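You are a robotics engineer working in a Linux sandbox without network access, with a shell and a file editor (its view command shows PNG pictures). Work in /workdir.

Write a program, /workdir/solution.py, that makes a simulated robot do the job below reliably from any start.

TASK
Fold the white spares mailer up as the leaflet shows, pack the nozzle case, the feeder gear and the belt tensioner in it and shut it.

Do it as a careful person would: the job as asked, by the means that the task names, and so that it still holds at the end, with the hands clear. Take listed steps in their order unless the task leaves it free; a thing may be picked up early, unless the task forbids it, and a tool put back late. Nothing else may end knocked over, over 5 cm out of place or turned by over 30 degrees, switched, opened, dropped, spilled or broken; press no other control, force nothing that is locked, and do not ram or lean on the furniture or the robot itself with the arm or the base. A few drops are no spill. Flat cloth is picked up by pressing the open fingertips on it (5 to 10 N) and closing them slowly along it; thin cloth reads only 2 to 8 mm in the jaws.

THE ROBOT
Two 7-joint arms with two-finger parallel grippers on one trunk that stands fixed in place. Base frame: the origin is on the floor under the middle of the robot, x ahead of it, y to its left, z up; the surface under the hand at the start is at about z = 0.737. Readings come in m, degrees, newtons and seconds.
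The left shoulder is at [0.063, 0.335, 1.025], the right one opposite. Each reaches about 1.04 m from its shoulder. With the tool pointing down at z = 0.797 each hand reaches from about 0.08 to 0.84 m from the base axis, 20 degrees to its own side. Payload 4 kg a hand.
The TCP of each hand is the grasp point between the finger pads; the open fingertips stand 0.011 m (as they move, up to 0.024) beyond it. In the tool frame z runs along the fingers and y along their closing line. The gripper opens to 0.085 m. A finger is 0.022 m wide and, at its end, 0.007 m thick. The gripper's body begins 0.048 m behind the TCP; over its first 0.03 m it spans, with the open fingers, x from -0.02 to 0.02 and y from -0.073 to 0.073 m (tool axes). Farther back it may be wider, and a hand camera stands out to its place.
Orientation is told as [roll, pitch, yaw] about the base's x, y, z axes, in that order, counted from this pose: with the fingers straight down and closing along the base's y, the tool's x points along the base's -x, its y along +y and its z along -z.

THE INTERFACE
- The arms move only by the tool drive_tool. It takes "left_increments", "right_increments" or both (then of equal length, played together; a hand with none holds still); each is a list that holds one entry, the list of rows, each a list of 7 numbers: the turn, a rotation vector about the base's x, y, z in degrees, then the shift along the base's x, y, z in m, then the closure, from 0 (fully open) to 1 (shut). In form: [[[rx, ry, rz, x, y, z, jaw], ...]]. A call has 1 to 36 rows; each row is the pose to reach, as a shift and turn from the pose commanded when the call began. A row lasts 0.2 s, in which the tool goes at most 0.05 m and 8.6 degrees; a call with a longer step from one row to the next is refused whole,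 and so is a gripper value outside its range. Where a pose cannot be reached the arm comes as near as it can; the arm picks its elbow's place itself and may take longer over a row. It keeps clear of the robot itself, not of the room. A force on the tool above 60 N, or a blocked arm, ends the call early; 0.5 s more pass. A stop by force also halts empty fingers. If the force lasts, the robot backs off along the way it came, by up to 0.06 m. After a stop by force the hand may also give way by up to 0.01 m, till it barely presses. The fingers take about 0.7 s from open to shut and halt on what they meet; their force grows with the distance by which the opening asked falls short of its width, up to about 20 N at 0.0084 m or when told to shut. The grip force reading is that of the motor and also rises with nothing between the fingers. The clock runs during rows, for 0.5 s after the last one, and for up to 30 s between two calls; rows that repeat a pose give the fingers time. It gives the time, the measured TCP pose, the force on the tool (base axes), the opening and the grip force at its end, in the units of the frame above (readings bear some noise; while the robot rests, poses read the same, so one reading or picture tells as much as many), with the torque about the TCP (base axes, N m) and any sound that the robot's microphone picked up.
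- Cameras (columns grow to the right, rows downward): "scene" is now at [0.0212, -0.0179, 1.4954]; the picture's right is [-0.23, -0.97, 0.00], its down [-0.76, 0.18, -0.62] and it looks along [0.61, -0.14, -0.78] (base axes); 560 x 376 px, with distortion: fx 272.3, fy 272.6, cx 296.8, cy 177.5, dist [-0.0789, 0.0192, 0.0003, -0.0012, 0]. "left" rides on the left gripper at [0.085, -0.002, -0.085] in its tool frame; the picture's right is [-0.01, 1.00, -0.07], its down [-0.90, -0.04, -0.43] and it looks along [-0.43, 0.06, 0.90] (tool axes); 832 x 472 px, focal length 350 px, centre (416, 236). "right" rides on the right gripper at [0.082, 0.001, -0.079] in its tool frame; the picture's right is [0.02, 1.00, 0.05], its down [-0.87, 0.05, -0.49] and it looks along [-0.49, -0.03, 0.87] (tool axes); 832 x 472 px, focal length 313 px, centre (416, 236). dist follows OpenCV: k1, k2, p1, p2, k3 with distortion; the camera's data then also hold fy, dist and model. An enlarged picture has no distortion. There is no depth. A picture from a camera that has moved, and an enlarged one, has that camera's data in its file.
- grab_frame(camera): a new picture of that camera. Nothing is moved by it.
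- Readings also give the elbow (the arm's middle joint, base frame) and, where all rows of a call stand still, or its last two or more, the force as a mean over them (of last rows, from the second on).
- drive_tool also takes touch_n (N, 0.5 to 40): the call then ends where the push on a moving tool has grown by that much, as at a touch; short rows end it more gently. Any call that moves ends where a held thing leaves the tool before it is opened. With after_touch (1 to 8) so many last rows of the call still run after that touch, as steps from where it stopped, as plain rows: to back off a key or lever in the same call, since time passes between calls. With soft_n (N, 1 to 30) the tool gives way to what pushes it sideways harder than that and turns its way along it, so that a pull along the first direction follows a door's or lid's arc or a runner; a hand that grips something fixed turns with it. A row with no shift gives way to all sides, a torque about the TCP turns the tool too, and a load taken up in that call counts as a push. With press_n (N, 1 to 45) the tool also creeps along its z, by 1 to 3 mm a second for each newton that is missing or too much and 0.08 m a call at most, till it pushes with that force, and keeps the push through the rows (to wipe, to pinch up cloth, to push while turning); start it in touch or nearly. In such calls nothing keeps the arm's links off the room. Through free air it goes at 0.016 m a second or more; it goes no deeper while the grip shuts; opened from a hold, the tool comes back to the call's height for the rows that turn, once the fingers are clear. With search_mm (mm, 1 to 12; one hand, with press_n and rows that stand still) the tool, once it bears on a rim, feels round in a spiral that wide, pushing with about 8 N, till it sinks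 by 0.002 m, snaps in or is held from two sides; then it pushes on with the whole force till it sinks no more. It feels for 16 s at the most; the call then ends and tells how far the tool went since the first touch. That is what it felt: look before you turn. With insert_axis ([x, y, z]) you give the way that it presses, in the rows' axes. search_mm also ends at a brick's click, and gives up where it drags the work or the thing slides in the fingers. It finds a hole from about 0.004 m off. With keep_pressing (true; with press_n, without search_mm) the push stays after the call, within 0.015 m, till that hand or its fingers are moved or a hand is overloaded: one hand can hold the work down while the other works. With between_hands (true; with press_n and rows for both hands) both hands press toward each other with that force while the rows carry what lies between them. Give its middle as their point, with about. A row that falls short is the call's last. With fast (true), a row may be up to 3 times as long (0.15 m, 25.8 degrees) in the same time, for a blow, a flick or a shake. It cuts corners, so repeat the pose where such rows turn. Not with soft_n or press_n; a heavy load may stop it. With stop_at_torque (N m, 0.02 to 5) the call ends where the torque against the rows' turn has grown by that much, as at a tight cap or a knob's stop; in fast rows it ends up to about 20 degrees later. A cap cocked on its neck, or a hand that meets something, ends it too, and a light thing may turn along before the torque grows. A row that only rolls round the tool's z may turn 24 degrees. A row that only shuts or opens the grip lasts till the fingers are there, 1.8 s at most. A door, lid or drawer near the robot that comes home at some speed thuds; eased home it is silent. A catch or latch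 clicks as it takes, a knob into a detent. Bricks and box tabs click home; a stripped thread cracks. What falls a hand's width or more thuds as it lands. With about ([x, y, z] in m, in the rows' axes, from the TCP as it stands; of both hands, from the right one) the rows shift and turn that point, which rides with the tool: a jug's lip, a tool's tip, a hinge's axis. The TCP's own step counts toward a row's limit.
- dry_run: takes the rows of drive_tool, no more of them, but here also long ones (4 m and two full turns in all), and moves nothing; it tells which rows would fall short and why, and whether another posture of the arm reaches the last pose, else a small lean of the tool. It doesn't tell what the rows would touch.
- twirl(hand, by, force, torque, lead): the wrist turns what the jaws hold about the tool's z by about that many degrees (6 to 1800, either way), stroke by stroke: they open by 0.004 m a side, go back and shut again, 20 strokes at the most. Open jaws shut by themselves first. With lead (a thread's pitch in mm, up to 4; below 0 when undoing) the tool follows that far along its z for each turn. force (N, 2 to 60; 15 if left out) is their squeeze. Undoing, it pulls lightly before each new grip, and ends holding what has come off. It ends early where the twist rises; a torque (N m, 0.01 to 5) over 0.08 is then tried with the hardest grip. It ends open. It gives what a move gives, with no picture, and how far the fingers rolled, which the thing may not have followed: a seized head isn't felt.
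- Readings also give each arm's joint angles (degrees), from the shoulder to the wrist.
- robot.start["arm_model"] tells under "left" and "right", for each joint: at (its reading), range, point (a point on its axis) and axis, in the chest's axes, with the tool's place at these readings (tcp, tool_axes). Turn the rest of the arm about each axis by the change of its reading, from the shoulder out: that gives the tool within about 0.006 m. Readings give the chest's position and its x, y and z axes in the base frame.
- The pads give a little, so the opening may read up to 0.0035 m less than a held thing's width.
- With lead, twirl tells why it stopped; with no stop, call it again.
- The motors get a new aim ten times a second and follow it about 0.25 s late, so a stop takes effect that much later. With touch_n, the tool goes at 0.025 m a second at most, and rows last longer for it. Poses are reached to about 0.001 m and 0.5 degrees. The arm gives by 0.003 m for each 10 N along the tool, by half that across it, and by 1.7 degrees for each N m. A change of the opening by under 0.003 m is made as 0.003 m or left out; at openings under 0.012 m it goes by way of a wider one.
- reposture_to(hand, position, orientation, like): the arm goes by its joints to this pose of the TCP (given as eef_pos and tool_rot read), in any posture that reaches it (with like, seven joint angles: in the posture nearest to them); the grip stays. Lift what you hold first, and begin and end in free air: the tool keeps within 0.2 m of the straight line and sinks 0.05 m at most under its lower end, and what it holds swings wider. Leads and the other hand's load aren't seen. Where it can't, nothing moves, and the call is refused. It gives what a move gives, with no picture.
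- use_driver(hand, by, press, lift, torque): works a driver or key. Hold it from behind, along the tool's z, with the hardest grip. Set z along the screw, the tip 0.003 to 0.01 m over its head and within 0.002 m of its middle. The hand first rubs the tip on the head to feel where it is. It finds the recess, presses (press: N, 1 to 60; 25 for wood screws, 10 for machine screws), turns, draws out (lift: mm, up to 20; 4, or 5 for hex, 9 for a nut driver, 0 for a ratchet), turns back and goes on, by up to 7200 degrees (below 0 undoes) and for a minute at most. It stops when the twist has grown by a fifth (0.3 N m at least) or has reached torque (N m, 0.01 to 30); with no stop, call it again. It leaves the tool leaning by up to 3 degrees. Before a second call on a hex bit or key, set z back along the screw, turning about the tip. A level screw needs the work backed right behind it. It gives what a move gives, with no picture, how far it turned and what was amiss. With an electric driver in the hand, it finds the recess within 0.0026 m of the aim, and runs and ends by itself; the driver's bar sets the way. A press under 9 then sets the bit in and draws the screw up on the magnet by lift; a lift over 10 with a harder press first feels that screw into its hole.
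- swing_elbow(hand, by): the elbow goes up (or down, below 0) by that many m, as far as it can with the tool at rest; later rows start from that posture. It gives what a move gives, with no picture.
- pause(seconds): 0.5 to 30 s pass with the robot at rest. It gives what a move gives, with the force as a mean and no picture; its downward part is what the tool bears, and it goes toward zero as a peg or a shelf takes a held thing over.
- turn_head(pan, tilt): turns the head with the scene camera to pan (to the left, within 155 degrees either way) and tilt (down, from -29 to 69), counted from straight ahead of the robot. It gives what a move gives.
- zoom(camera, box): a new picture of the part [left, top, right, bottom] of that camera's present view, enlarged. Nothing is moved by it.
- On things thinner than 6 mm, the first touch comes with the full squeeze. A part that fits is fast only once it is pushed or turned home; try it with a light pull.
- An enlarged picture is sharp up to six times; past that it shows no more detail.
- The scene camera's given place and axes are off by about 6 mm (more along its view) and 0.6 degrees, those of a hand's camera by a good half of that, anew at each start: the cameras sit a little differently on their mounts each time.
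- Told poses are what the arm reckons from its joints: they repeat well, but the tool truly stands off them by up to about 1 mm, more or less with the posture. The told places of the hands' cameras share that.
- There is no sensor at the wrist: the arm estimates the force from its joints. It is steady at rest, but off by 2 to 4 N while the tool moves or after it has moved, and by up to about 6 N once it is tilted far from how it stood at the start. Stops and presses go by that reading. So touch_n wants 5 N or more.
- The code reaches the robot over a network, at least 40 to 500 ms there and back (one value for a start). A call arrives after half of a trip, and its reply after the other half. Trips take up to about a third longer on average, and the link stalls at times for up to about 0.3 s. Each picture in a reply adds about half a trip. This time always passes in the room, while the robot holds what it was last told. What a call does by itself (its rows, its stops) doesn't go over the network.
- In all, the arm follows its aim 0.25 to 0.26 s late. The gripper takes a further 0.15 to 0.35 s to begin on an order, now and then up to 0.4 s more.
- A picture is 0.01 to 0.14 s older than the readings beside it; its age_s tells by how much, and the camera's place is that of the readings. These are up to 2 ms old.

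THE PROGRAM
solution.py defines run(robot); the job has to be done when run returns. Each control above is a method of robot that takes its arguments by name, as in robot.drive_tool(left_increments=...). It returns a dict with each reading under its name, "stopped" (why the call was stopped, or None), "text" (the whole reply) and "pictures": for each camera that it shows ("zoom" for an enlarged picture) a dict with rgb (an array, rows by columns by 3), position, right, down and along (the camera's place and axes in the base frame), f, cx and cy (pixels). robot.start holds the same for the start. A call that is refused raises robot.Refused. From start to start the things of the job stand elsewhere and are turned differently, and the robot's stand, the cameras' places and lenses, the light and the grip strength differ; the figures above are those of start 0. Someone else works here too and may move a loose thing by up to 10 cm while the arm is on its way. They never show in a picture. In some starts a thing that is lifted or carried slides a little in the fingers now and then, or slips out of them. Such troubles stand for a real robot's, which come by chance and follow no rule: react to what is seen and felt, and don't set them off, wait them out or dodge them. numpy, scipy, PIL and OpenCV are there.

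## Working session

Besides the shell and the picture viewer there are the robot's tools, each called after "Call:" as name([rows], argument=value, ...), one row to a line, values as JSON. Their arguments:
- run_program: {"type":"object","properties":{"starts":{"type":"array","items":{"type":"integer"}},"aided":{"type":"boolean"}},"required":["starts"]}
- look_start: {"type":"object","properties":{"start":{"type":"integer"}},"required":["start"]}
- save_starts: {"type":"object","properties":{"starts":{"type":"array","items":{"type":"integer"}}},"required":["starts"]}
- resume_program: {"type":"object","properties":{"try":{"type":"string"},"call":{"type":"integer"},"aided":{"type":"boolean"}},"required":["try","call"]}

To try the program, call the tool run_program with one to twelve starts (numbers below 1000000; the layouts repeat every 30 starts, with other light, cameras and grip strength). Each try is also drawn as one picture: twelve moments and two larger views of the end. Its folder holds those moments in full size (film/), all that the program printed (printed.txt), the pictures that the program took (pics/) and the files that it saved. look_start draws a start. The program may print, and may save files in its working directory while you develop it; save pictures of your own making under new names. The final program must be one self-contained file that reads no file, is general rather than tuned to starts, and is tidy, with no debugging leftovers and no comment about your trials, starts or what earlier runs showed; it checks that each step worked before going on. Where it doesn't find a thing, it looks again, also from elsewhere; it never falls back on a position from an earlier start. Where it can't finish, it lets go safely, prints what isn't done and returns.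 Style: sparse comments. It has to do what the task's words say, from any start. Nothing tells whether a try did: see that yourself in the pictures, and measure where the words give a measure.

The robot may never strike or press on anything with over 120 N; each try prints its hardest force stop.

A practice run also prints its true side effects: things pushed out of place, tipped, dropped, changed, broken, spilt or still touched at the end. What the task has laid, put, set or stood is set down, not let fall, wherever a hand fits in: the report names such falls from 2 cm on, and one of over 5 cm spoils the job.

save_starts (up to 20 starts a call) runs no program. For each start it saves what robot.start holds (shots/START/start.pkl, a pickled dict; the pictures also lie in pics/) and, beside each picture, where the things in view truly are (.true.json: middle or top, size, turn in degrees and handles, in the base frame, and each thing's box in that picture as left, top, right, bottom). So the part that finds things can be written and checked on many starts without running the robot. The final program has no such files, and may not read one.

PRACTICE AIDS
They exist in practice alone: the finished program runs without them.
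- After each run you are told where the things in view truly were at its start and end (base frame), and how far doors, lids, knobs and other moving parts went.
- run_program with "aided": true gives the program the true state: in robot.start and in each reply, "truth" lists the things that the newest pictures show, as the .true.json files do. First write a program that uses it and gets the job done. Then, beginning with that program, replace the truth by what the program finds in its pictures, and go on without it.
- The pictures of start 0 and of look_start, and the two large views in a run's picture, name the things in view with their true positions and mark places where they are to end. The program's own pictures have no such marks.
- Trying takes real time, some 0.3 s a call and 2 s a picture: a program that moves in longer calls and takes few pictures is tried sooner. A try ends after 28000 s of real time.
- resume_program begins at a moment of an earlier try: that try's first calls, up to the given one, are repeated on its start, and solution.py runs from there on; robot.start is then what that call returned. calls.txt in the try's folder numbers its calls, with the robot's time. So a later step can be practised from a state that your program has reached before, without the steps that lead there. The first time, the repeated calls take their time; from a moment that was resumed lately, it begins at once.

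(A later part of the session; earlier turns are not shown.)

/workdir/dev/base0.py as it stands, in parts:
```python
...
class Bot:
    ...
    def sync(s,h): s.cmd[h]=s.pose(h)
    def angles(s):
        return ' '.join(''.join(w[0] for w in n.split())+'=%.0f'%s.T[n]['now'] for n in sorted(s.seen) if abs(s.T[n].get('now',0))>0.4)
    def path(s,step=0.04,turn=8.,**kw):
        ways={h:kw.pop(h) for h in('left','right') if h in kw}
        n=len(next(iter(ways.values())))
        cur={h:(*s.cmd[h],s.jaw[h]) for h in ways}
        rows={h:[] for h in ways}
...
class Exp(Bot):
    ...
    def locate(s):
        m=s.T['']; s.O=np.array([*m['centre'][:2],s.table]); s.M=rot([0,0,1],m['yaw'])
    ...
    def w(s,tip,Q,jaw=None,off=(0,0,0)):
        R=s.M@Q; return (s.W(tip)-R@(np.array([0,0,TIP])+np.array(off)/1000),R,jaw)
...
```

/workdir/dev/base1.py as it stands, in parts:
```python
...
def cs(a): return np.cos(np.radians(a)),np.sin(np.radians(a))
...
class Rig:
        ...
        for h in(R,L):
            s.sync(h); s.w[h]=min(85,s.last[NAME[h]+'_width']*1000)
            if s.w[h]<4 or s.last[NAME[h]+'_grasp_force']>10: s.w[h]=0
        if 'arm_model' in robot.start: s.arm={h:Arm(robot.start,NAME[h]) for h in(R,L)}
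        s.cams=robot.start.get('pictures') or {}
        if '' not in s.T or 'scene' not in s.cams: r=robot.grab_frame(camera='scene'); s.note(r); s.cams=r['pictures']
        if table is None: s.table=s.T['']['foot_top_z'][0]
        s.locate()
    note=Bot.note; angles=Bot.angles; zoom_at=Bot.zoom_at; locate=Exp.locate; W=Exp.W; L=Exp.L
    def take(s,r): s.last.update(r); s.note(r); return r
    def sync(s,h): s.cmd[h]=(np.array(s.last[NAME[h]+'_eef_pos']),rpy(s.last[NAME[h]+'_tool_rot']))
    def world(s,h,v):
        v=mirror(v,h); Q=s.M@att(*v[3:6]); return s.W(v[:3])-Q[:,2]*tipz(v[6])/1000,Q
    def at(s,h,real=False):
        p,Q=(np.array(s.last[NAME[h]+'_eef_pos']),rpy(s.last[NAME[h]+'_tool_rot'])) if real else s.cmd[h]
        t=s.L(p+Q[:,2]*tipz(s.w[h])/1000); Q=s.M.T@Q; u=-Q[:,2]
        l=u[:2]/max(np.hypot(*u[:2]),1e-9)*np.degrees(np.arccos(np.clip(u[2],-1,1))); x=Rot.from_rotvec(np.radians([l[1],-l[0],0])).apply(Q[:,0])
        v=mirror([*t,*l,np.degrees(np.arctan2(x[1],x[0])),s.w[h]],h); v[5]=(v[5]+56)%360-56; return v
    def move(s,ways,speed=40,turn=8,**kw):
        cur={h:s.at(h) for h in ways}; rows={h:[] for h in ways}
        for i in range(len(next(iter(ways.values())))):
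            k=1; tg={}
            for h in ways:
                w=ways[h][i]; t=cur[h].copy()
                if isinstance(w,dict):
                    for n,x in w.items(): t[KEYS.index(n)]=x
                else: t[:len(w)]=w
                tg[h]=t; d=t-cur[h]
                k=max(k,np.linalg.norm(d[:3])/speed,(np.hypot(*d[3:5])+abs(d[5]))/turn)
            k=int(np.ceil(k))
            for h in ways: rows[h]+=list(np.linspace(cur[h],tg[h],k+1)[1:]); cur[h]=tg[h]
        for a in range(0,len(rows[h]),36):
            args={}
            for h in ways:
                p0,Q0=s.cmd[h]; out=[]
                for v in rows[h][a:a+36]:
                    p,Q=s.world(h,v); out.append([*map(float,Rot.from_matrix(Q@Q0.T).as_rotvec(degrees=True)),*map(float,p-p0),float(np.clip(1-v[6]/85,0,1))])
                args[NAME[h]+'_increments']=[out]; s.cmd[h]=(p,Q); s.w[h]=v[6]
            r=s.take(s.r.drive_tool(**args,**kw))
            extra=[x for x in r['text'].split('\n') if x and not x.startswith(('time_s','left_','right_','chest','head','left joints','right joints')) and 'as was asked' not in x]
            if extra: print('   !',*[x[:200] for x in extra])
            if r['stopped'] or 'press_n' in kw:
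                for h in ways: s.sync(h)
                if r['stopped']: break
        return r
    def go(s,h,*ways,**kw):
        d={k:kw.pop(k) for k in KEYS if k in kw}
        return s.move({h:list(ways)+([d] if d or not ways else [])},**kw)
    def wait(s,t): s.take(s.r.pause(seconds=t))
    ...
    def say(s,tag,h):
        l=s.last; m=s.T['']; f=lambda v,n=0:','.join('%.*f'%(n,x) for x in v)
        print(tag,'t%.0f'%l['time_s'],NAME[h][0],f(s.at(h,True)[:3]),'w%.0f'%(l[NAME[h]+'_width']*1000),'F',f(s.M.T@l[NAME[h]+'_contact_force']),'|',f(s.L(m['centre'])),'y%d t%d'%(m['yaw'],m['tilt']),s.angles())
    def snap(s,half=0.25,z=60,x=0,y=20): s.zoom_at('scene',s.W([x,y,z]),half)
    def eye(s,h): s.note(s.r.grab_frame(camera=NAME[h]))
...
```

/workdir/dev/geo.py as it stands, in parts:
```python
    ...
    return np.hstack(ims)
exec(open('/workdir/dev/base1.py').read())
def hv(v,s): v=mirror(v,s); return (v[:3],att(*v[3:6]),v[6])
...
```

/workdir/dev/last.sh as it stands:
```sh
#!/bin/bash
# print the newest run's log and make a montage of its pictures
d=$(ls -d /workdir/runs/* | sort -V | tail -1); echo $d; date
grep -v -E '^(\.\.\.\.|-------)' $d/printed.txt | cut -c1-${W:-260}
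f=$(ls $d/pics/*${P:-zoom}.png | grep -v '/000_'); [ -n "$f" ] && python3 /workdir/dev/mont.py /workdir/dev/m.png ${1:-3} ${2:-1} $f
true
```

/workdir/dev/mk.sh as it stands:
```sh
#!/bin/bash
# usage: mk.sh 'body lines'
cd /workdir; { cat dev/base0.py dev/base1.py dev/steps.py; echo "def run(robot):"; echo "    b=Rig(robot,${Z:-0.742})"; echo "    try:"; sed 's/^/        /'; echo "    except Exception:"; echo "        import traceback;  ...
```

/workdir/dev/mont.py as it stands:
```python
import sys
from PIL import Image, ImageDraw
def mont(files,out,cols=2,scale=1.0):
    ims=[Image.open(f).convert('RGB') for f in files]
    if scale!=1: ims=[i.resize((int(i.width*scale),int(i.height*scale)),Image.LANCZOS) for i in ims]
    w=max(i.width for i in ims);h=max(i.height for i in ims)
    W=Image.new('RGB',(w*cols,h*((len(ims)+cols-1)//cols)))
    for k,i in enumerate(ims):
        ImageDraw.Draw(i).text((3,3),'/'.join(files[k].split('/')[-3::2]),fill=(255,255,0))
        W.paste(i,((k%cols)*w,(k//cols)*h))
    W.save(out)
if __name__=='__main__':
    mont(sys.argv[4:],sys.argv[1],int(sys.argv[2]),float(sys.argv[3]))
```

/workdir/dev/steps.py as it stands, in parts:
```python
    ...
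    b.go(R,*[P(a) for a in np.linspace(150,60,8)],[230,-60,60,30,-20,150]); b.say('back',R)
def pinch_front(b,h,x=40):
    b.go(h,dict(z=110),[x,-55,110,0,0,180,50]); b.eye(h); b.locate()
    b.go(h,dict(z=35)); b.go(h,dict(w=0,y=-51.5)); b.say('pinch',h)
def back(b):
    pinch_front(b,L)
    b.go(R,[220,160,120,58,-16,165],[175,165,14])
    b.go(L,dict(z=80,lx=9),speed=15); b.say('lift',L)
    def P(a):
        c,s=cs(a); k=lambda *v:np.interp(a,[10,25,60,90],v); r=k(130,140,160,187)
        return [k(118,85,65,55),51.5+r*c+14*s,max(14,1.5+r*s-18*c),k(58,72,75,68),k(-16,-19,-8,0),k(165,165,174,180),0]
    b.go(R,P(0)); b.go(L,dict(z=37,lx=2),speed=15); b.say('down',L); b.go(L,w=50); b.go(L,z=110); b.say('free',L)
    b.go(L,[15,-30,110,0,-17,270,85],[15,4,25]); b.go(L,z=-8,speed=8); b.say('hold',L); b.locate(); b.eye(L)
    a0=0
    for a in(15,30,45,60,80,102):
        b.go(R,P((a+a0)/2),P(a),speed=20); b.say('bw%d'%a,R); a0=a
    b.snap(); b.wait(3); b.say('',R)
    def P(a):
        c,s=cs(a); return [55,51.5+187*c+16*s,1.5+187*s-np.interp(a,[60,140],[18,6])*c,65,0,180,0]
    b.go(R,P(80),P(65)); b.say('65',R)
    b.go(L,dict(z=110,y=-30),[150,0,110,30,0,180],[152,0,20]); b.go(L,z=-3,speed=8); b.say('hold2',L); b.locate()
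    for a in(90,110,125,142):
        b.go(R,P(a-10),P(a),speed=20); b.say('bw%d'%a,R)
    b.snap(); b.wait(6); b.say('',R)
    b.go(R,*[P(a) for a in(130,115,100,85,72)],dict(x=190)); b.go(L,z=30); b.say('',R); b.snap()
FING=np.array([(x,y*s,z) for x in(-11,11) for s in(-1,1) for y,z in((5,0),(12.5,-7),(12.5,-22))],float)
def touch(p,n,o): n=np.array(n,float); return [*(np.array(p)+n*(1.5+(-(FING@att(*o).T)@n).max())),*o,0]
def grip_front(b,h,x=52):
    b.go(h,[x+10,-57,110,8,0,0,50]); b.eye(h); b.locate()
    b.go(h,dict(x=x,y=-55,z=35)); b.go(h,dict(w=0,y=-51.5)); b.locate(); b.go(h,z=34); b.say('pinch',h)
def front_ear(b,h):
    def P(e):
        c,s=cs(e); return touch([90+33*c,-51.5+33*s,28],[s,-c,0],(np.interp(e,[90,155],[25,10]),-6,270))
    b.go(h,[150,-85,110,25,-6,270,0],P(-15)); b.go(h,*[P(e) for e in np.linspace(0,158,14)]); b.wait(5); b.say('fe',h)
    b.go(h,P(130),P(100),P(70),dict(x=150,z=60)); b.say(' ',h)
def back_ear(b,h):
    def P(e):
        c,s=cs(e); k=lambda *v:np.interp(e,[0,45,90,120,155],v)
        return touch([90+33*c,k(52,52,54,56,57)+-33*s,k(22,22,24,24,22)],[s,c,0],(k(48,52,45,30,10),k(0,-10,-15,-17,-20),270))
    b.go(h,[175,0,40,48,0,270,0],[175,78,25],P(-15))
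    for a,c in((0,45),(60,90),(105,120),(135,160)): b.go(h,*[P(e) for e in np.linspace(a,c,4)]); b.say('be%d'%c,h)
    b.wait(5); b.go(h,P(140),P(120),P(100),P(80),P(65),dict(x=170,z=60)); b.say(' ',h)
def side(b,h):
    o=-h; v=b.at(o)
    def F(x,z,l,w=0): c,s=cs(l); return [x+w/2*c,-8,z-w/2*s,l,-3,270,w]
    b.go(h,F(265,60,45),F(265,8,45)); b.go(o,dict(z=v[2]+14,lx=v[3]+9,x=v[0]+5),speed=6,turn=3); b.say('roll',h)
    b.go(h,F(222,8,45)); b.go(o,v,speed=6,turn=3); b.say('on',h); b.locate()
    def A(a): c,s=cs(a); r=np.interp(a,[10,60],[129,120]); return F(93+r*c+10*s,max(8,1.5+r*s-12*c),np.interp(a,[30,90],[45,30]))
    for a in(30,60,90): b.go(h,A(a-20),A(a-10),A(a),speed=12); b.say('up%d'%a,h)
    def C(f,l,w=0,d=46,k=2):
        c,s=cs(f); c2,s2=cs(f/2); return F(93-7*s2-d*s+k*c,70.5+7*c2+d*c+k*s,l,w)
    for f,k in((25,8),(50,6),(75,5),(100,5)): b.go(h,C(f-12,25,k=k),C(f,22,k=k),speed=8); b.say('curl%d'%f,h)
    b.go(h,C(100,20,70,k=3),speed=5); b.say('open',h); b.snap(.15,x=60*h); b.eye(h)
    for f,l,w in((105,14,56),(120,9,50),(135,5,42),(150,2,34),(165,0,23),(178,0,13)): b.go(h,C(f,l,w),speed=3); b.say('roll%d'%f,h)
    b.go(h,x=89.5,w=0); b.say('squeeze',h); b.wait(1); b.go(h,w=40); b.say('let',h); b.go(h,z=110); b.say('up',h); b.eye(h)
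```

View /workdir/dev/m.png

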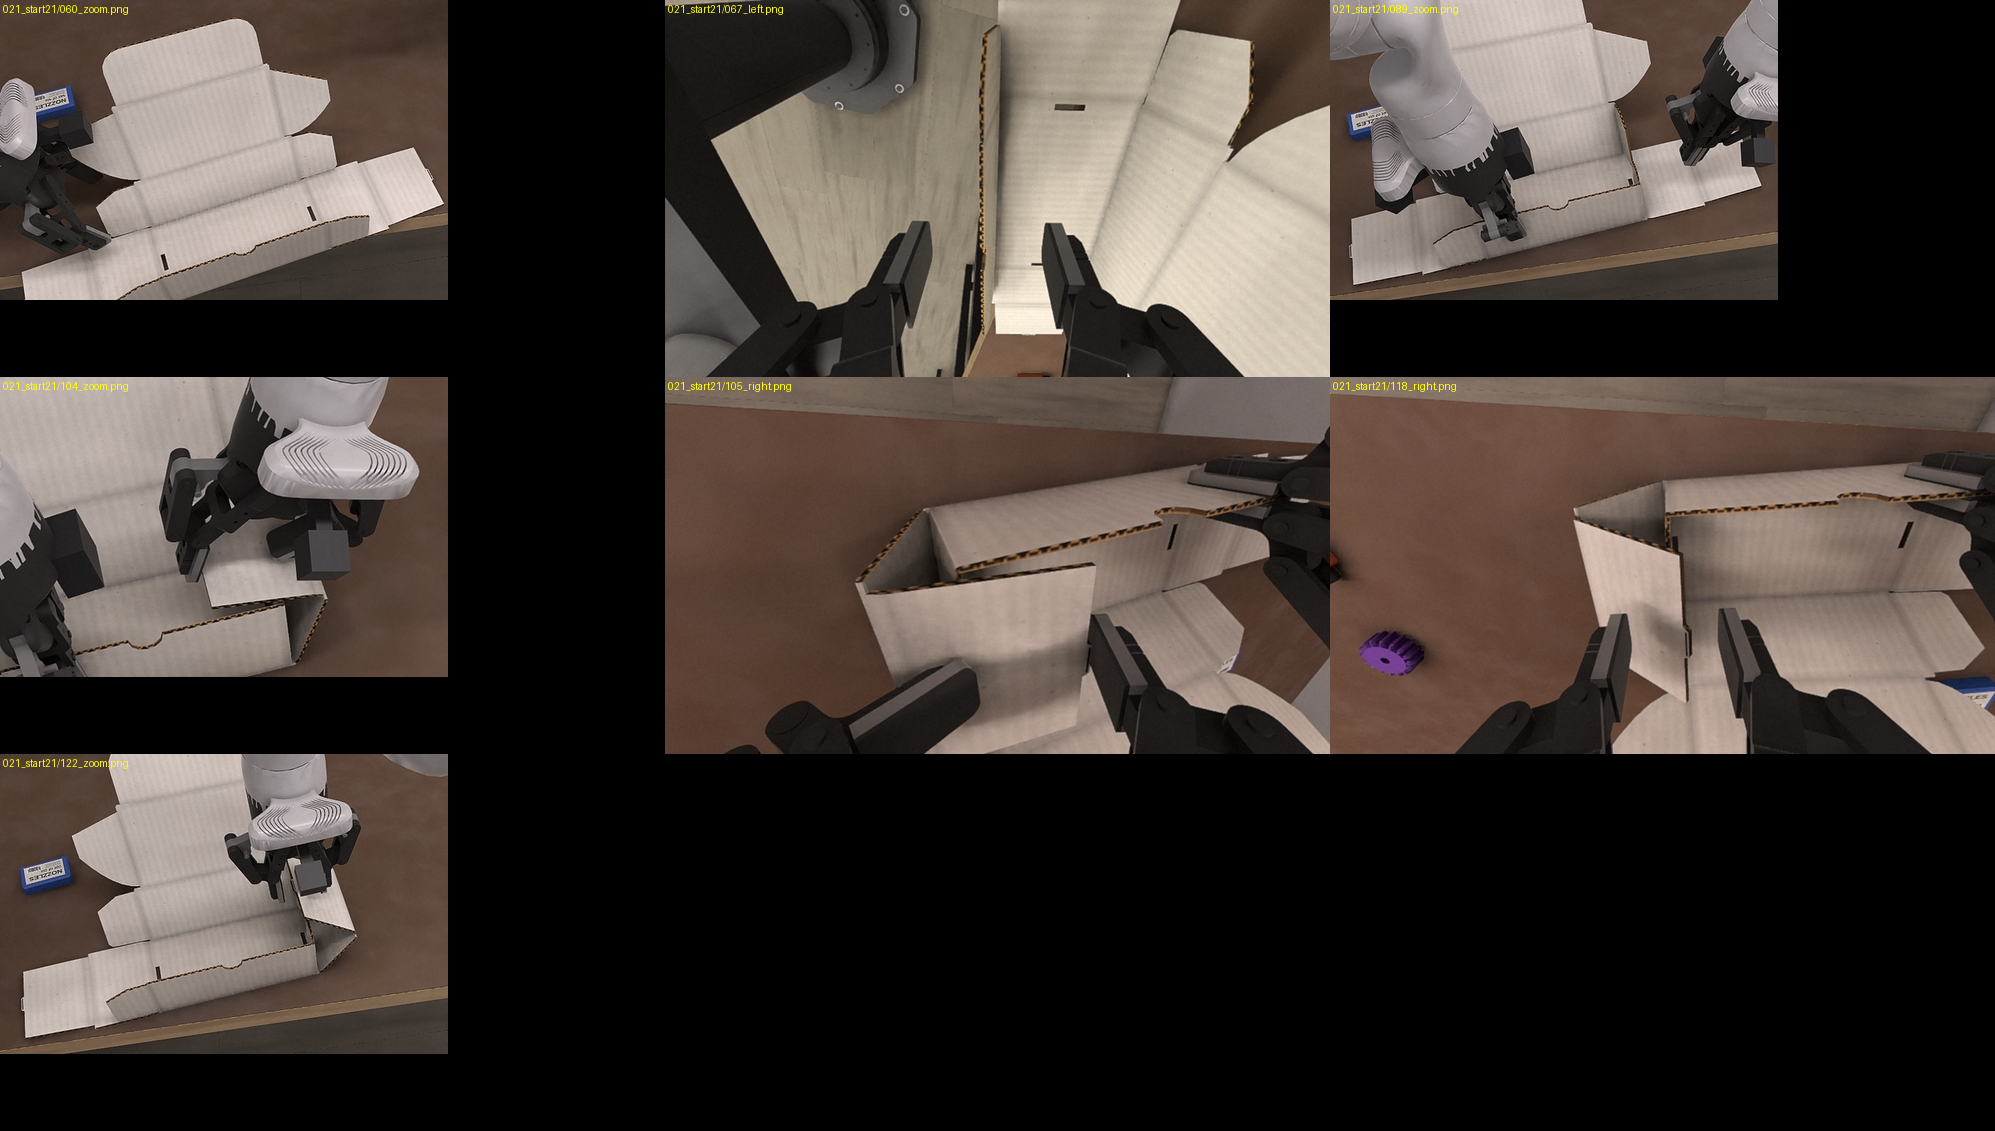

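```bash
cd /workdir
awk '{printf "%s:%s:%s ",$1,$2,substr($4,1,2)}' runs/021_start21/calls.txt | cut -c480-1100; python3 - <<'E'
import re
s=open('/workdir/dev/steps.py').read()
a=s.index("    for f,k in((25,8)"); b=s.index("    for f,l,w in((105")
s=s[:a]+'''    b.go(h,C(15,25,k=9)); b.go(h,C(15,25,75,k=9),speed=6); b.say('open',h)
    for f,k in((50,6),(75,5),(100,3)): b.go(h,C(f-12,22,75,k=k),C(f,20,75,k=k),speed=8); b.say('curl%d'%f,h)
'''+s[b:]
open('/workdir/dev/steps.py','w').write(s)
E
dev/mk.sh <<'E'
side(b,R); b.go(L,w=50); b.go(L,z=120); b.go(L,x=250); b.go(R,x=250); b.snap(.17); b.say('end',L)
E
sed -i 's#grep -v ./000_.)#grep -v /000_ | tail -n ${N:-6})#' dev/last.sh; cat dev/last.sh | tail -2
```

```text
102.8:zo 46:102.9:gr 47:110.0:dr 48:114.0:dr 49:116.1:dr 50:116.2:gr 51:117.9:dr 52:119.2:dr 53:120.7:dr 54:121.4:dr 55:124.4:dr 56:125.1:dr 57:127.3:dr 58:128.8:dr 59:130.1:dr 60:131.5:dr 61:133.8:dr 62:139.3:pa 63:142.7:dr 64:145.4:dr 65:148.9:dr 66:154.4:pa 67:156.2:dr 68:156.2:zo 69:157.8:dr 70:159.0:dr 71:159.9:dr 72:161.2:dr 73:162.7:dr 74:164.5:dr 75:167.0:dr 76:168.3:dr 77:169.9:dr 78:171.3:dr 79:172.6:dr 80:175.5:dr 81:175.5:zo 82:175.6:gr 83:177.1:dr 84:179.3:dr 85:180.7:dr 86:181.8:dr 87:183.0:dr 88:183.9:dr 89:189.5:dr 90:191.1:pa 91:191.8:dr 92:193.4:dr 93:193.5:gr 94:195.1:dr 95:196.2:dr 96:198.6:dr 
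f=$(ls $d/pics/*${P:-zoom}.png | grep -v /000_ | tail -n ${N:-6}); [ -n "$f" ] && python3 /workdir/dev/mont.py /workdir/dev/m.png ${1:-3} ${2:-1} $f
true
```

Call:
resume_program(try="021_start21", call=67, aided=true)

```text
start 21: the program ran to its end; ended at 195 s after 29 calls; force stops 0; side effects: none; picture: runs/022_start21/film.png
truly, at the start (base frame, m): white spares mailer middle [0.596, -0.07, 0.743], turned -84.0 degrees; nozzle case middle [0.775, 0.205, 0.75], turned 95.0 degrees; white spares mailer inside top [0.6, -0.069, 0.745], turned -84.0 degrees; feeder gear middle [0.678, -0.369, 0.751], turned 49.0 degrees; belt tensioner middle [0.565, -0.376, 0.75], turned 6.0 degrees; white spares mailer left wall top middle [0.578, 0.095, 0.743], turned to -0.0 degrees (shut 90.0, open 0.0); white spares mailer left outer wall middle [0.582, 0.058, 0.743], turned to -0.0 degrees (shut 90.0, open 0.0); white spares mailer left inner wall middle [0.574, 0.132, 0.743], turned to -0.0 degrees (shut 90.0, open 0.0); white spares mailer left front ear middle [0.5, 0.033, 0.743], turned to -0.0 degrees (shut 90.0, open 0.0); white spares mailer left back ear middle [0.668, 0.052, 0.743], turned to 0.0 degrees (shut 90.0, open 0.0); white spares mailer front wall middle [0.511, -0.079, 0.743], turned to -0.0 degrees (shut 90.0, open 0.0); white spares mailer back wall middle [0.682, -0.06, 0.743], turned to -0.0 degrees (shut 90.0, open 0.0); white spares mailer left lid wing middle [0.753, 0.056, 0.743], turned to 0.0 degrees (shut 90.0, open 0.0); white spares mailer lid middle [0.765, -0.051, 0.743], turned to -0.0 degrees (shut 90.0, open 0.0); white spares mailer right front ear middle [0.524, -0.191, 0.743], turned to -0.0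 degrees (shut 90.0, open 0.0); white spares mailer right outer wall middle [0.61, -0.197, 0.743], turned to -0.0 degrees (shut 90.0, open 0.0)
truly, at the end (base frame, m): white spares mailer middle [0.584, 0.0, 0.743], turned -90.0 degrees; nozzle case middle [0.775, 0.205, 0.75], turned 95.0 degrees; white spares mailer inside top [0.588, 0.0, 0.745], turned -90.0 degrees; feeder gear middle [0.678, -0.369, 0.751], turned 49.0 degrees; belt tensioner middle [0.565, -0.376, 0.75], turned 6.0 degrees; white spares mailer left inner wall middle [0.584, 0.203, 0.746], turned to 1.3 degrees (shut 90.0, open 0.0); white spares mailer left wall top middle [0.584, 0.166, 0.744], turned to 1.2 degrees (shut 90.0, open 0.0); white spares mailer right wall top middle [0.585, -0.09, 0.814], turned to 73.0 degrees (shut 90.0, open 0.0); white spares mailer left front ear middle [0.532, 0.113, 0.777], turned to -0.8 degrees (shut 90.0, open 0.0); white spares mailer right lid wing middle [0.68, -0.106, 0.854], turned to 17.2 degrees (shut 90.0, open 0.0); white spares mailer right outer wall middle [0.585, -0.093, 0.778], turned to 89.8 degrees (shut 90.0, open 0.0); white spares mailer right front ear middle [0.556, -0.09, 0.777], turned to 89.5 degrees (shut 90.0, open 0.0); white spares mailer right inner wall middle [0.585, -0.086, 0.781], turned to 106.2 degrees (shut 90.0, open 0.0); white spares mailer right back ear middle [0.63, -0.09, 0.783], turned to 89.4 degrees (shut 90.0, open 0.0); white spares mailer left outer wall middle [0.584, 0.128, 0.744], turned to 0.6 degrees (shut 90.0, open 0.0); white spares mailer left back ear middle [0.651, 0.113, 0.773], turned to -3.3 degrees (shut 90.0, open 0.0)
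truly, parts that move: white spares mailer left wall top turns from 90 (shut) to 0 (open) degrees: -0 at the start, -0 to 4.3 on the way, 1.2 at the end; white spares mailer left outer wall turns from 90 (shut) to 0 (open) degrees: -0 at the start, -0 to 3 on the way, 0.6 at the end; white spares mailer left inner wall turns from 90 (shut) to 0 (open) degrees: -0 at the start, -0 to 1.6 on the way, 1.3 at the end; white spares mailer left front ear turns from 90 (shut) to 0 (open) degrees: -0 at the start, -0.8 to -0 on the way, -0.8 at the end; white spares mailer left back ear turns from 90 (shut) to 0 (open) degrees: 0 at the start, -3.3 to 0 on the way, -3.3 at the end; white spares mailer front wall turns from 90 (shut) to 0 (open) degrees: -0 at the start, -0 to 90.6 on the way, 89.7 at the end; white spares mailer back wall turns from 90 (shut) to 0 (open) degrees: -0 at the start, -0 to 91.5 on the way, 64.4 at the end; white spares mailer left lid wing turns from 90 (shut) to 0 (open) degrees: 0 at the start, -17 to 0 on the way, -17 at the end
 fw=90 lfe=-1 low=1 lwt=1 rbe=90 rfe=89 riw=79 rlw=17 row=89 rwt=86
roll178 t184 r 87,-8,27 w18 F -1,-2,4 | 1,-0,1 y-90 t0 bw=64 fw=90 lfe=-1 low=1 lwt=1 rbe=89 rfe=89 riw=89 rlw=17 row=89 rwt=80
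squeeze t184 r 90,-7,27 w9 F 1,-2,8 | -1,0,2 y-90 t0 bw=64 fw=90 lfe=-1 low=1 lwt=1 rbe=90 rfe=90 riw=109 rlw=17 row=90 rwt=71
let t187 r 90,-8,25 w40 F -1,-1,-1 | 0,0,2 y-90 t0 bw=64 fw=90 lfe=-1 low=1 lwt=1 rbe=89 rfe=90 riw=106 rlw=17 row=90 rwt=73
up t188 r 89,-8,110 w40 F 0,-2,-2 | 0,0,2 y-90 t0 bw=64 fw=90 lfe=-1 low=1 lwt=1 rbe=89 rfe=90 riw=106 rlw=17 row=90 rwt=73
end t195 l 248,-51,120 w50 F 2,-0,0 | 0,0,1 y-90 t0 lbe=-3 lfe=-1 liw=1 low=1 lwt=1 rbe=89 rfe=90 riw=106 rlw=17 row=90 rwt=73
------------------------------------------------------------------------------------------------------------------------------------------------------------------------------------------------------------------------------------------------------------------------------------------------------------------------------------------------------------------------------------------------------------------------------------------------------------------------------------------------------------------------------------------------------------------------------------------------------------------------------------------------------------------------------------------------------------------------------------------------------------------------------------------------------------------------------------------------------------------------------------------------------------------------------------------------------------------------------------------------------------------------------------------------------------------------------------------------------------------------------------------------------------------------------------------------------------------------------------------------------------------------------------------------------------------------------------------------------------------------------------------------------------------------------------------------------------------------------------------------------------------------------------------------------------------------------------------------------------------------------------------------------------------------------------------------------------------------------------------------------------------------------------------------------------------------------------------------------------------------
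```

```bash
cd /workdir && N=2 P='[mt]' dev/last.sh 2 1 | tail -16 | sed -E 's/ (lfe|low|lwt|l|rlw|lbe|liw)=-?[0-9]+//g'
```

```text
up90 t167 r 103,-8,121 w0 F 2,0,-1 | 0,0,2 y-90 t0 bw=64 fw=90 rbe=86 rfe=89 riw=6 row=83 rwt=7
open t170 r 122,-8,108 w75 F 2,1,-0 | 0,0,2 y-90 t0 bw=64 fw=90 rbe=90 rfe=90 riw=6 row=90 rwt=7
curl50 t172 r 94,-8,98 w75 F 3,0,0 | 0,0,2 y-90 t0 bw=64 fw=90 rbe=90 rfe=90 riw=13 row=90 rwt=32
curl75 t174 r 80,-8,80 w75 F 0,-0,1 | 0,1,1 y-90 t0 bw=64 fw=90 rbe=90 rfe=90 riw=12 row=90 rwt=56
curl100 t176 r 77,-8,57 w75 F -0,-1,2 | 0,0,2 y-90 t0 bw=64 fw=90 rbe=89 rfe=89 riw=12 row=90 rwt=82
roll105 t177 r 70,-8,58 w56 F 1,-1,1 | 0,0,1 y-90 t0 bw=64 fw=90 rbe=89 rfe=89 riw=14 row=89 rwt=86
roll120 t178 r 71,-8,49 w50 F -1,0,3 | 0,0,1 y-90 t0 bw=64 fw=90 rbe=89 rfe=89 riw=30 row=89 rwt=86
   ! stopped in row 4 (right hand): the held thing left the tool; the commanded pose is now the measured one
roll135 t180 r 75,-7,41 w42 F 1,-1,1 | 0,0,2 y-90 t0 bw=64 fw=90 rbe=89 rfe=89 riw=45 row=89 rwt=86
roll150 t181 r 79,-7,34 w32 F 1,-2,3 | 0,0,2 y-90 t0 bw=64 fw=90 rbe=89 rfe=89 riw=62 row=89 rwt=86
roll165 t182 r 84,-8,29 w22 F 0,-1,4 | -1,0,2 y-90 t0 bw=64 fw=90 rbe=90 rfe=89 riw=79 row=89 rwt=86
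roll178 t184 r 87,-8,27 w18 F -1,-2,4 | 1,-0,1 y-90 t0 bw=64 fw=90 rbe=89 rfe=89 riw=89 row=89 rwt=80
squeeze t184 r 90,-7,27 w9 F 1,-2,8 | -1,0,2 y-90 t0 bw=64 fw=90 rbe=90 rfe=90 riw=109 row=90 rwt=71
let t187 r 90,-8,25 w40 F -1,-1,-1 | 0,0,2 y-90 t0 bw=64 fw=90 rbe=89 rfe=90 riw=106 row=90 rwt=73
up t188 r 89,-8,110 w40 F 0,-2,-2 | 0,0,2 y-90 t0 bw=64 fw=90 rbe=89 rfe=90 riw=106 row=90 rwt=73
end t195 l 248,-51,120 w50 F 2,-0,0 | 0,0,1 y-90 t0 rbe=89 rfe=90 riw=106 row=90 rwt=73
```

View /workdir/dev/m.png

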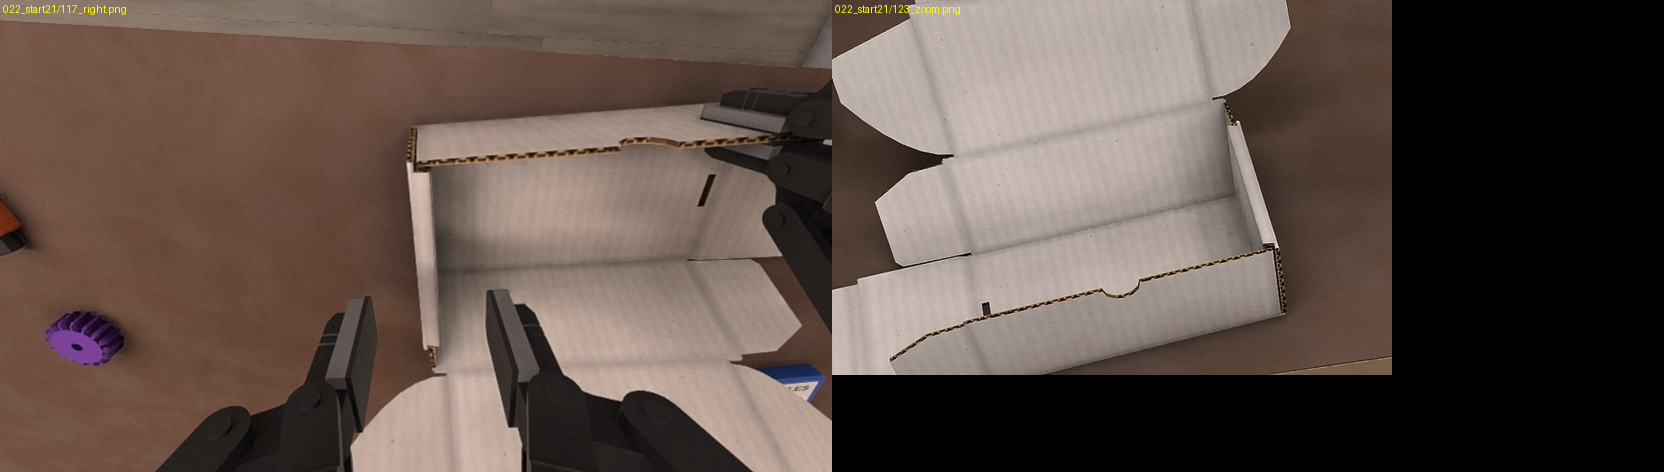

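```bash
cd /workdir
tail -12 runs/022_start21/calls.txt | tr '\n' ';'; python3 - <<'E'
s=open('/workdir/dev/base1.py').read()
s=s.replace("""            extra=[x for x in r['text'].split('\\n') if x and not x.startswith(('time_s','left_','right_','chest','head','left joints','right joints')) and 'as was asked' not in x]
            if extra: print('   !',*[x[:200] for x in extra])
""","")
s=s.replace("    def take(s,r): s.last.update(r); s.note(r); return r","""    def take(s,r):
        s.last.update(r); s.note(r)
        extra=[x for x in r['text'].split('\\n') if x and (not x.startswith(('time_s','left_','right_','chest','head pan','left joints','right joints')) and 'as was asked' not in x or 'click' in x or 'sound' in x)]
        if extra: print('   !',*[x[:120] for x in extra],*[k for k in r if k not in s.r.start])
        return r""")
s=s.replace("note=Bot.note; angles=Bot.angles;","""def angles(s):
        old=getattr(s,'old',{}); s.old=dict(old); out=[]
        for n in sorted(s.seen):
            if 'now' in s.T[n] and abs(s.T[n]['now']-old.get(n,0))>1.4: out.append(''.join(w[0] for w in n.split())+'=%.0f'%s.T[n]['now']); s.old[n]=s.T[n]['now']
        return ' '.join(out)
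    note=Bot.note;""")
open('/workdir/dev/base1.py','w').write(s)
E
dev/mk.sh <<'E'
b.eye(R); b.say('start',R)
b.go(R,[88,-8,85,5,-3,270,0]); b.eye(R)
for z in (72,68,64,60): b.go(R,z=z,speed=3); b.say('press',R)
b.go(R,z=110); b.say('off',R); b.snap(.17); b.say('off',R)
b.go(R,[200,60,160,60,0,200],[200,160,160,65,0,180])
def P(a): c,s=cs(a); return [55,51.5+187*c+16*s,1.5+187*s-np.interp(a,[60,140],[18,6])*c,65,0,180,0]
b.go(R,P(55)); b.snap(.2)
for a in (75,85,92,98,103): b.go(R,P(a),speed=10); b.say('bw%d'%a,R)
b.wait(3); b.go(R,P(80),P(60),speed=10); b.say('free',R); b.wait(10); b.say('free',R); b.go(R,x=200)
b.go(L,w=50); b.go(L,z=120); b.go(L,x=250); b.snap(.17); b.wait(10); b.say('end',L)
E
```

```text
85 182.2 s drive_tool;86 183.6 s drive_tool;87 184.5 s drive_tool;88 186.1 s pause;89 187.3 s drive_tool;90 188.4 s drive_tool;91 188.5 s grab_frame;92 189.8 s drive_tool;93 191.0 s drive_tool;94 193.3 s drive_tool;95 195.0 s drive_tool;96 195.0 s zoom;
```

Call:
resume_program(try="022_start21", call=90, aided=true)

```text
start 21: the program ran to its end; ended at 243 s after 27 calls; force stops 0; side effects: none; picture: runs/023_start21/film.png
truly, at the start (base frame, m): white spares mailer middle [0.596, -0.07, 0.743], turned -84.0 degrees; nozzle case middle [0.775, 0.205, 0.75], turned 95.0 degrees; white spares mailer inside top [0.6, -0.069, 0.745], turned -84.0 degrees; feeder gear middle [0.678, -0.369, 0.751], turned 49.0 degrees; belt tensioner middle [0.565, -0.376, 0.75], turned 6.0 degrees; white spares mailer left wall top middle [0.578, 0.095, 0.743], turned to -0.0 degrees (shut 90.0, open 0.0); white spares mailer left outer wall middle [0.582, 0.058, 0.743], turned to -0.0 degrees (shut 90.0, open 0.0); white spares mailer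 left inner wall middle [0.574, 0.132, 0.743], turned to -0.0 degrees (shut 90.0, open 0.0); white spares mailer left front ear middle [0.5, 0.033, 0.743], turned to -0.0 degrees (shut 90.0, open 0.0); white spares mailer left back ear middle [0.668, 0.052, 0.743], turned to 0.0 degrees (shut 90.0, open 0.0); white spares mailer front wall middle [0.511, -0.079, 0.743], turned to -0.0 degrees (shut 90.0, open 0.0); white spares mailer back wall middle [0.682, -0.06, 0.743], turned to -0.0 degrees (shut 90.0, open 0.0); white spares mailer left lid wing middle [0.753, 0.056, 0.743], turned to 0.0 degrees (shut 90.0, open 0.0); white spares mailer lid middle [0.765, -0.051, 0.743], turned to -0.0 degrees (shut 90.0, open 0.0); white spares mailer right front ear middle [0.524, -0.191, 0.743], turned to -0.0 degrees (shut 90.0, open 0.0); white spares mailer right outer wall middle [0.61, -0.197, 0.743], turned to -0.0 degrees (shut 90.0, open 0.0)
truly, at the end (base frame, m): white spares mailer middle [0.584, 0.0, 0.743], turned -90.0 degrees; nozzle case middle [0.775, 0.205, 0.75], turned 95.0 degrees; white spares mailer inside top [0.588, 0.0, 0.745], turned -90.0 degrees; feeder gear middle [0.678, -0.369, 0.751], turned 49.0 degrees; belt tensioner middle [0.565, -0.376, 0.75], turned 6.0 degrees; white spares mailer left inner wall middle [0.584, 0.203, 0.746], turned to 1.2 degrees (shut 90.0, open 0.0); white spares mailer right lid wing middle [0.653, -0.106, 0.856], turned to 17.2 degrees (shut 90.0, open 0.0); white spares mailer left wall top middle [0.584, 0.166, 0.744], turned to 1.2 degrees (shut 90.0, open 0.0); white spares mailer left front ear middle [0.532, 0.112, 0.777], turned to -0.7 degrees (shut 90.0, open 0.0); white spares mailer left outer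 wall middle [0.584, 0.128, 0.744], turned to 0.5 degrees (shut 90.0, open 0.0); white spares mailer left lid wing middle [0.668, 0.106, 0.857], turned to -17.1 degrees (shut 90.0, open 0.0); white spares mailer left back ear middle [0.65, 0.113, 0.773], turned to -3.3 degrees (shut 90.0, open 0.0); white spares mailer right back ear middle [0.628, -0.09, 0.783], turned to 89.9 degrees (shut 90.0, open 0.0); white spares mailer right wall top middle [0.584, -0.09, 0.813], turned to 80.5 degrees (shut 90.0, open 0.0); white spares mailer tuck flap middle [0.657, 0.0, 0.938], turned to 1.5 degrees (shut 90.0, open 0.0); white spares mailer right outer wall middle [0.584, -0.094, 0.778], turned to 89.6 degrees (shut 90.0, open 0.0)
truly, parts that move: white spares mailer left wall top turns from 90 (shut) to 0 (open) degrees: -0 at the start, -0 to 4.3 on the way, 1.2 at the end; white spares mailer left outer wall turns from 90 (shut) to 0 (open) degrees: -0 at the start, -0 to 3 on the way, 0.5 at the end; white spares mailer left inner wall turns from 90 (shut) to 0 (open) degrees: -0 at the start, -0 to 1.6 on the way, 1.2 at the end; white spares mailer left front ear turns from 90 (shut) to 0 (open) degrees: -0 at the start, -0.8 to -0 on the way, -0.7 at the end; white spares mailer left back ear turns from 90 (shut) to 0 (open) degrees: 0 at the start, -3.3 to 0 on the way, -3.3 at the end; white spares mailer front wall turns from 90 (shut) to 0 (open) degrees: -0 at the start, -0 to 91.1 on the way, 90.2 at the end; white spares mailer back wall turns from 90 (shut) to 0 (open) degrees: -0 at the start, -0 to 67.8 on the way, 67.2 at the end; white spares mailer left lid wing turns from 90 (shut) to 0 (open) degrees: 0 at the start, -17.1 to 0 on the way, -17.1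 at the end
,8 | 0,0,2 y-90 t0 riw=99 rwt=80
press t194 r 87,-8,73 w0 F 1,-3,14 | 0,0,2 y-90 t0 
press t194 r 86,-8,72 w0 F 1,-4,19 | 0,0,2 y-90 t0 
off t195 r 88,-8,110 w0 F 0,-1,-0 | 0,0,2 y-90 t0 
off t195 r 88,-8,110 w0 F 0,-1,-0 | 0,0,2 y-90 t0 
bw75 t205 r 55,115,178 w0 F 4,3,-2 | 0,1,3 y-90 t2 bw=66 l=10 tf=2
bw85 t206 r 55,84,187 w0 F 6,4,-2 | 1,-0,4 y-91 t2 l=23
bw92 t208 r 55,62,190 w0 F 5,4,-2 | 1,-0,4 y-91 t2 l=33
bw98 t209 r 55,41,189 w0 F 6,3,-1 | 0,0,3 y-91 t2 llw=-17 l=42
bw103 t210 r 55,25,187 w0 F 4,3,-0 | 1,-0,3 y-91 t2 l=49
free t217 r 56,159,155 w0 F 6,1,-1 | 0,0,3 y-90 t1 l=25
free t227 r 55,158,155 w0 F 6,2,-0 | 0,0,2 y-90 t0 
end t243 l 250,-52,120 w50 F 1,-1,1 | 0,0,1 y-90 t0 
---------------------------------------------------------------------------------------------------------------------------------------------------------------------------------------------------------------------------------------------------------------------------------------------------------------------------------------------------------------------------------------------------------------------------------------------------------------------------------------------------------------------------------------------------------------------------------------------------------------------------------------------------------------------------------------------------------------------------------------------------------------------------------------------------------------------------------------------------------------------------------------------------------------------------------------------------------------------------------------------------------------------------------------------------------------------------------------------------------------------------------------------------------------------------------------------------------------------------------------------------------------------------------------------------------------------------------------------------------------------------------------------------------------------------------------------------------------------------------------------------------------------------------------------------------------------------------------------------------------------------------------------------------------------------------------------------------------------------------------------------------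---------------------------------------------------------------------------------------------------------------
```

```bash
cd /workdir && N=3 dev/last.sh 3 1; grep -i -c click runs/022_start21/printed.txt; ls runs/022_start21
```

```text
/workdir/runs/023_start21
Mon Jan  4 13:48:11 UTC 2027
start t188 r 89,-8,110 w40 F 0,-2,-2 | 0,0,2 y-90 t0 bw=64 fw=90 rbe=89 rfe=90 riw=106 rlw=17 row=90 rwt=73
press t192 r 87,-8,73 w0 F -0,-0,2 | 0,0,2 y-90 t0 lbe=-3 riw=101 rwt=78
   ! heard: click heard
press t192 r 87,-8,73 w0 F 1,-1,8 | 0,0,2 y-90 t0 riw=99 rwt=80
press t194 r 87,-8,73 w0 F 1,-3,14 | 0,0,2 y-90 t0 
press t194 r 86,-8,72 w0 F 1,-4,19 | 0,0,2 y-90 t0 
off t195 r 88,-8,110 w0 F 0,-1,-0 | 0,0,2 y-90 t0 
off t195 r 88,-8,110 w0 F 0,-1,-0 | 0,0,2 y-90 t0 
bw75 t205 r 55,115,178 w0 F 4,3,-2 | 0,1,3 y-90 t2 bw=66 l=10 tf=2
bw85 t206 r 55,84,187 w0 F 6,4,-2 | 1,-0,4 y-91 t2 l=23
bw92 t208 r 55,62,190 w0 F 5,4,-2 | 1,-0,4 y-91 t2 l=33
bw98 t209 r 55,41,189 w0 F 6,3,-1 | 0,0,3 y-91 t2 llw=-17 l=42
bw103 t210 r 55,25,187 w0 F 4,3,-0 | 1,-0,3 y-91 t2 l=49
free t217 r 56,159,155 w0 F 6,1,-1 | 0,0,3 y-90 t1 l=25
free t227 r 55,158,155 w0 F 6,2,-0 | 0,0,2 y-90 t0 
end t243 l 250,-52,120 w50 F 1,-1,1 | 0,0,1 y-90 t0 
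0
calls.txt
film
film.png
pics
printed.txt
solution.py
```

```bash
cd /workdir
python3 - <<'E'
s=open('/workdir/dev/steps.py').read()
a=s.index("def pinch_front"); b=s.index("FING=")
s=s[:a]+'''def back(b):
    grip_front(b,L,35); v=b.at(L)
    b.go(R,[220,150,120,60,-16,165],[180,155,42,76,-20,166])
    b.go(L,dict(z=104,lx=20),speed=15); b.say('lift',L)
    def P(a):
        c,s=cs(a); k=lambda *v:np.interp(a,[22,60,95],v); r=k(138,136,134)
        return [68,51.5+r*c+14*s,1.5+r*s-13*c,k(76,82,82),k(-20,-8,8),k(166,160,180),0]
    b.go(R,P(22)); b.go(L,dict(z=37,lx=9),speed=15); b.say('down',L); b.go(L,w=50); b.go(L,z=110); b.say('free',L)
    b.go(L,[15,-30,110,0,-17,270,85],[15,4,30]); b.go(L,z=-8,speed=8); b.say('hold',L); b.locate(); b.eye(L)
    a0=22
    for a in(35,50,65,80,95):
        b.go(R,P((a+a0)/2),P(a),speed=20); b.say('bw%d'%a,R); a0=a
    b.wait(3); b.go(R,P(75),P(55),P(42),dict(x=170)); b.say('off',R); b.locate()
    def P(a,r=190):
        c,s=cs(a); r-=(a-50)/15; return [55,51.5+r*c+16*s,1.5+r*s-np.interp(a,[60,140],[18,6])*c,65,np.interp(a,[45,80],[-8,0]),170,0]
    b.go(L,dict(z=110,y=-30),[165,-10,110,20,0,90,60],[165,0,80,35,0,0,60],[150,0,20]); b.go(L,z=-4,speed=8); b.say('hold2',L); b.locate()
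    b.go(R,[170,*P(48)[1:]],P(48),P(60),P(70))
    for a in(90,110,125,146):
        b.go(R,P(a-10),P(a),speed=20); b.say('bw%d'%a,R)
    b.eye(L); b.wait(6); b.say('',R)
    b.go(R,*[P(a,190-(146-a)/7) for a in(130,115,100,85,72)],dict(x=190)); b.go(L,z=30); b.say('',R)
    b.go(L,[170,-10,110,10,0,0,50])
'''+s[b:]
s=s.replace("b.go(h,x=89.5,w=0); b.say('squeeze',h); b.wait(1); b.go(h,w=40); b.say('let',h); b.go(h,z=110); b.say('up',h); b.eye(h)",
"b.go(h,x=89.5,w=0); b.say('squeeze',h); b.go(h,w=40); b.go(h,z=90); b.go(h,w=0,y=0); b.eye(h); b.say('let',h); b.go(h,dict(z=76),dict(z=64),speed=4); b.say('press',h); b.go(h,z=110,y=-20); b.say('up',h)")
s=s.replace("; b.say('be%d'%c,h)","").replace("; b.say('up%d'%a,h)","").replace("; b.say('curl%d'%f,h)","").replace("; b.say('roll%d'%f,h)","; f>160 and b.say('roll%d'%f,h)")
s+='''def let_go(b,h): b.go(h,w=50); b.go(h,dict(z=110),[190,-50,110,25,0,90,0])
def tray(b):
    b.go(R,[230,20,130,45,0,270]); grip_front(b,L); back_ear(b,R); front_ear(b,R); let_go(b,L); b.go(R,z=110)
    grip_front(b,R); b.go(L,[230,0,130,45,0,270]); back_ear(b,L); front_ear(b,L); side(b,L); let_go(b,R); b.go(L,y=-70)
    grip_front(b,L); b.go(R,cam=270); side(b,R); let_go(b,L); b.go(R,x=200); b.snap(.2); b.say('tray',R)
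'''
open('/workdir/dev/steps.py','w').write(s)
E
sed -n 8,14p runs/020_start21/calls.txt | tr '\n' ';'; dev/mk.sh <<'E'
back(b); tray(b)
E
```

```text
8 27.6 s drive_tool;9 29.9 s drive_tool;10 34.4 s drive_tool;11 41.0 s pause;12 45.8 s drive_tool;13 49.5 s drive_tool;14 49.6 s grab_frame;
```

Call:
resume_program(try="020_start21", call=12, aided=true)

```text
start 21: the program ran to its end; ended at 309 s after 138 calls; force stops 1, the hardest at 76 N; side effects: spares on the floor; picture: runs/024_start21/film.png
truly, at the start (base frame, m): white spares mailer middle [0.596, -0.07, 0.743], turned -84.0 degrees; nozzle case middle [0.775, 0.205, 0.75], turned 95.0 degrees; white spares mailer inside top [0.6, -0.069, 0.745], turned -84.0 degrees; feeder gear middle [0.678, -0.369, 0.751], turned 49.0 degrees; belt tensioner middle [0.565, -0.376, 0.75], turned 6.0 degrees; white spares mailer left wall top middle [0.578, 0.095, 0.743], turned to -0.0 degrees (shut 90.0, open 0.0); white spares mailer left outer wall middle [0.582, 0.058, 0.743], turned to -0.0 degrees (shut 90.0, open 0.0); white spares mailer left inner wall middle [0.574, 0.132, 0.743], turned to -0.0 degrees (shut 90.0, open 0.0); white spares mailer left front ear middle [0.5, 0.033, 0.743], turned to -0.0 degrees (shut 90.0, open 0.0); white spares mailer left back ear middle [0.668, 0.052, 0.743], turned to 0.0 degrees (shut 90.0, open 0.0); white spares mailer front wall middle [0.511, -0.079, 0.743], turned to -0.0 degrees (shut 90.0, open 0.0); white spares mailer back wall middle [0.682, -0.06, 0.743], turned to -0.0 degrees (shut 90.0, open 0.0); white spares mailer left lid wing middle [0.753, 0.056, 0.743], turned to 0.0 degrees (shut 90.0, open 0.0); white spares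 mailer lid middle [0.765, -0.051, 0.743], turned to -0.0 degrees (shut 90.0, open 0.0); white spares mailer right front ear middle [0.524, -0.191, 0.743], turned to -0.0 degrees (shut 90.0, open 0.0); white spares mailer right outer wall middle [0.61, -0.197, 0.743], turned to -0.0 degrees (shut 90.0, open 0.0)
truly, at the end (base frame, m): white spares mailer middle [0.153, 0.503, 0.025], turned -131.0 degrees; nozzle case middle [0.775, 0.205, 0.75], turned 95.0 degrees; white spares mailer inside top [0.156, 0.5, 0.025], turned -131.0 degrees; feeder gear middle [0.678, -0.369, 0.751], turned 49.0 degrees; belt tensioner middle [0.565, -0.376, 0.75], turned 6.0 degrees
truly, parts that move: white spares mailer left wall top turns from 90 (shut) to 0 (open) degrees: -0 at the start, -0 to 0.8 on the way, 0.7 at the end; white spares mailer left outer wall turns from 90 (shut) to 0 (open) degrees: -0 at the start, -0.5 to 1.3 on the way, -0.5 at the end; white spares mailer left inner wall turns from 90 (shut) to 0 (open) degrees: -0 at the start, -0 to 0.6 on the way, 0.6 at the end; white spares mailer left front ear turns from 90 (shut) to 0 (open) degrees: -0 at the start, -14.5 to -0 on the way, -0.8 at the end; white spares mailer left back ear turns from 90 (shut) to 0 (open) degrees: 0 at the start, -1.4 to 0.1 on the way, -1.3 at the end; white spares mailer front wall turns from 90 (shut) to 0 (open) degrees: -0 at the start, -0 to 142 on the way, 80.7 at the end; white spares mailer back wall turns from 90 (shut) to 0 (open) degrees: -0 at the start, -0 to 92 on the way, 18.3 at the end; white spares mailer left lid wing turns from 90 (shut) to 0 (open) degrees: 0 at the start, 0 to 1.3 on the way, 1.3 at the end
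,-1 | 0,0,-717 y-131 t24 
   ! stops so far: 1, the hardest at 76 N left joints allow a turn about the tool's z of stops so far
   ! left hand out of reach, approached as far as the arm can: row 21 (row 21: the arm would meet the other arm; short by 0.0 stops so far: 1, the hardest at 76 N left hand out of reach, approached as far as the arm can left joints allow a turn about the tool's z of stops so far
   ! right hand out of reach, approached as far as the arm can: row 1 (row 1: the arm would meet the other arm; short by 0.03 stops so far: 1, the hardest at 76 N right hand out of reach, approached as far as the arm can stops so far
tray t309 r 76,90,146 w0 F -1,2,-1 | 0,0,-717 y-131 t24 
---------------------------------------------------------------------------------------------------------------------------------------------------------------------------------------------------------------------------------------------------------------------------------------------------------------------------------------------------------------------------------------------------------------------------------------------------------------------------------------------------------------------------------------------------------------------------------------------------------------------------------------------------------------------------------------------------------------------------------------------------------------------------------------------------------------------------------------------------------------------------------------------------------------------------------------------------------------------------------------------------------------------------------------------------------------------------------------------------------------------------------------------------------------------------------------------------------------------------------------------------------------------------------------------------------------------------------------------------------------------------------------------------------------------------------------------------------------------------------------------------------------------------------------------------------------------------------------------------------------------------------------------------------------------------------------------------------------------------------------------------------------------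---------------------------------------------------------------------------------------------------
```

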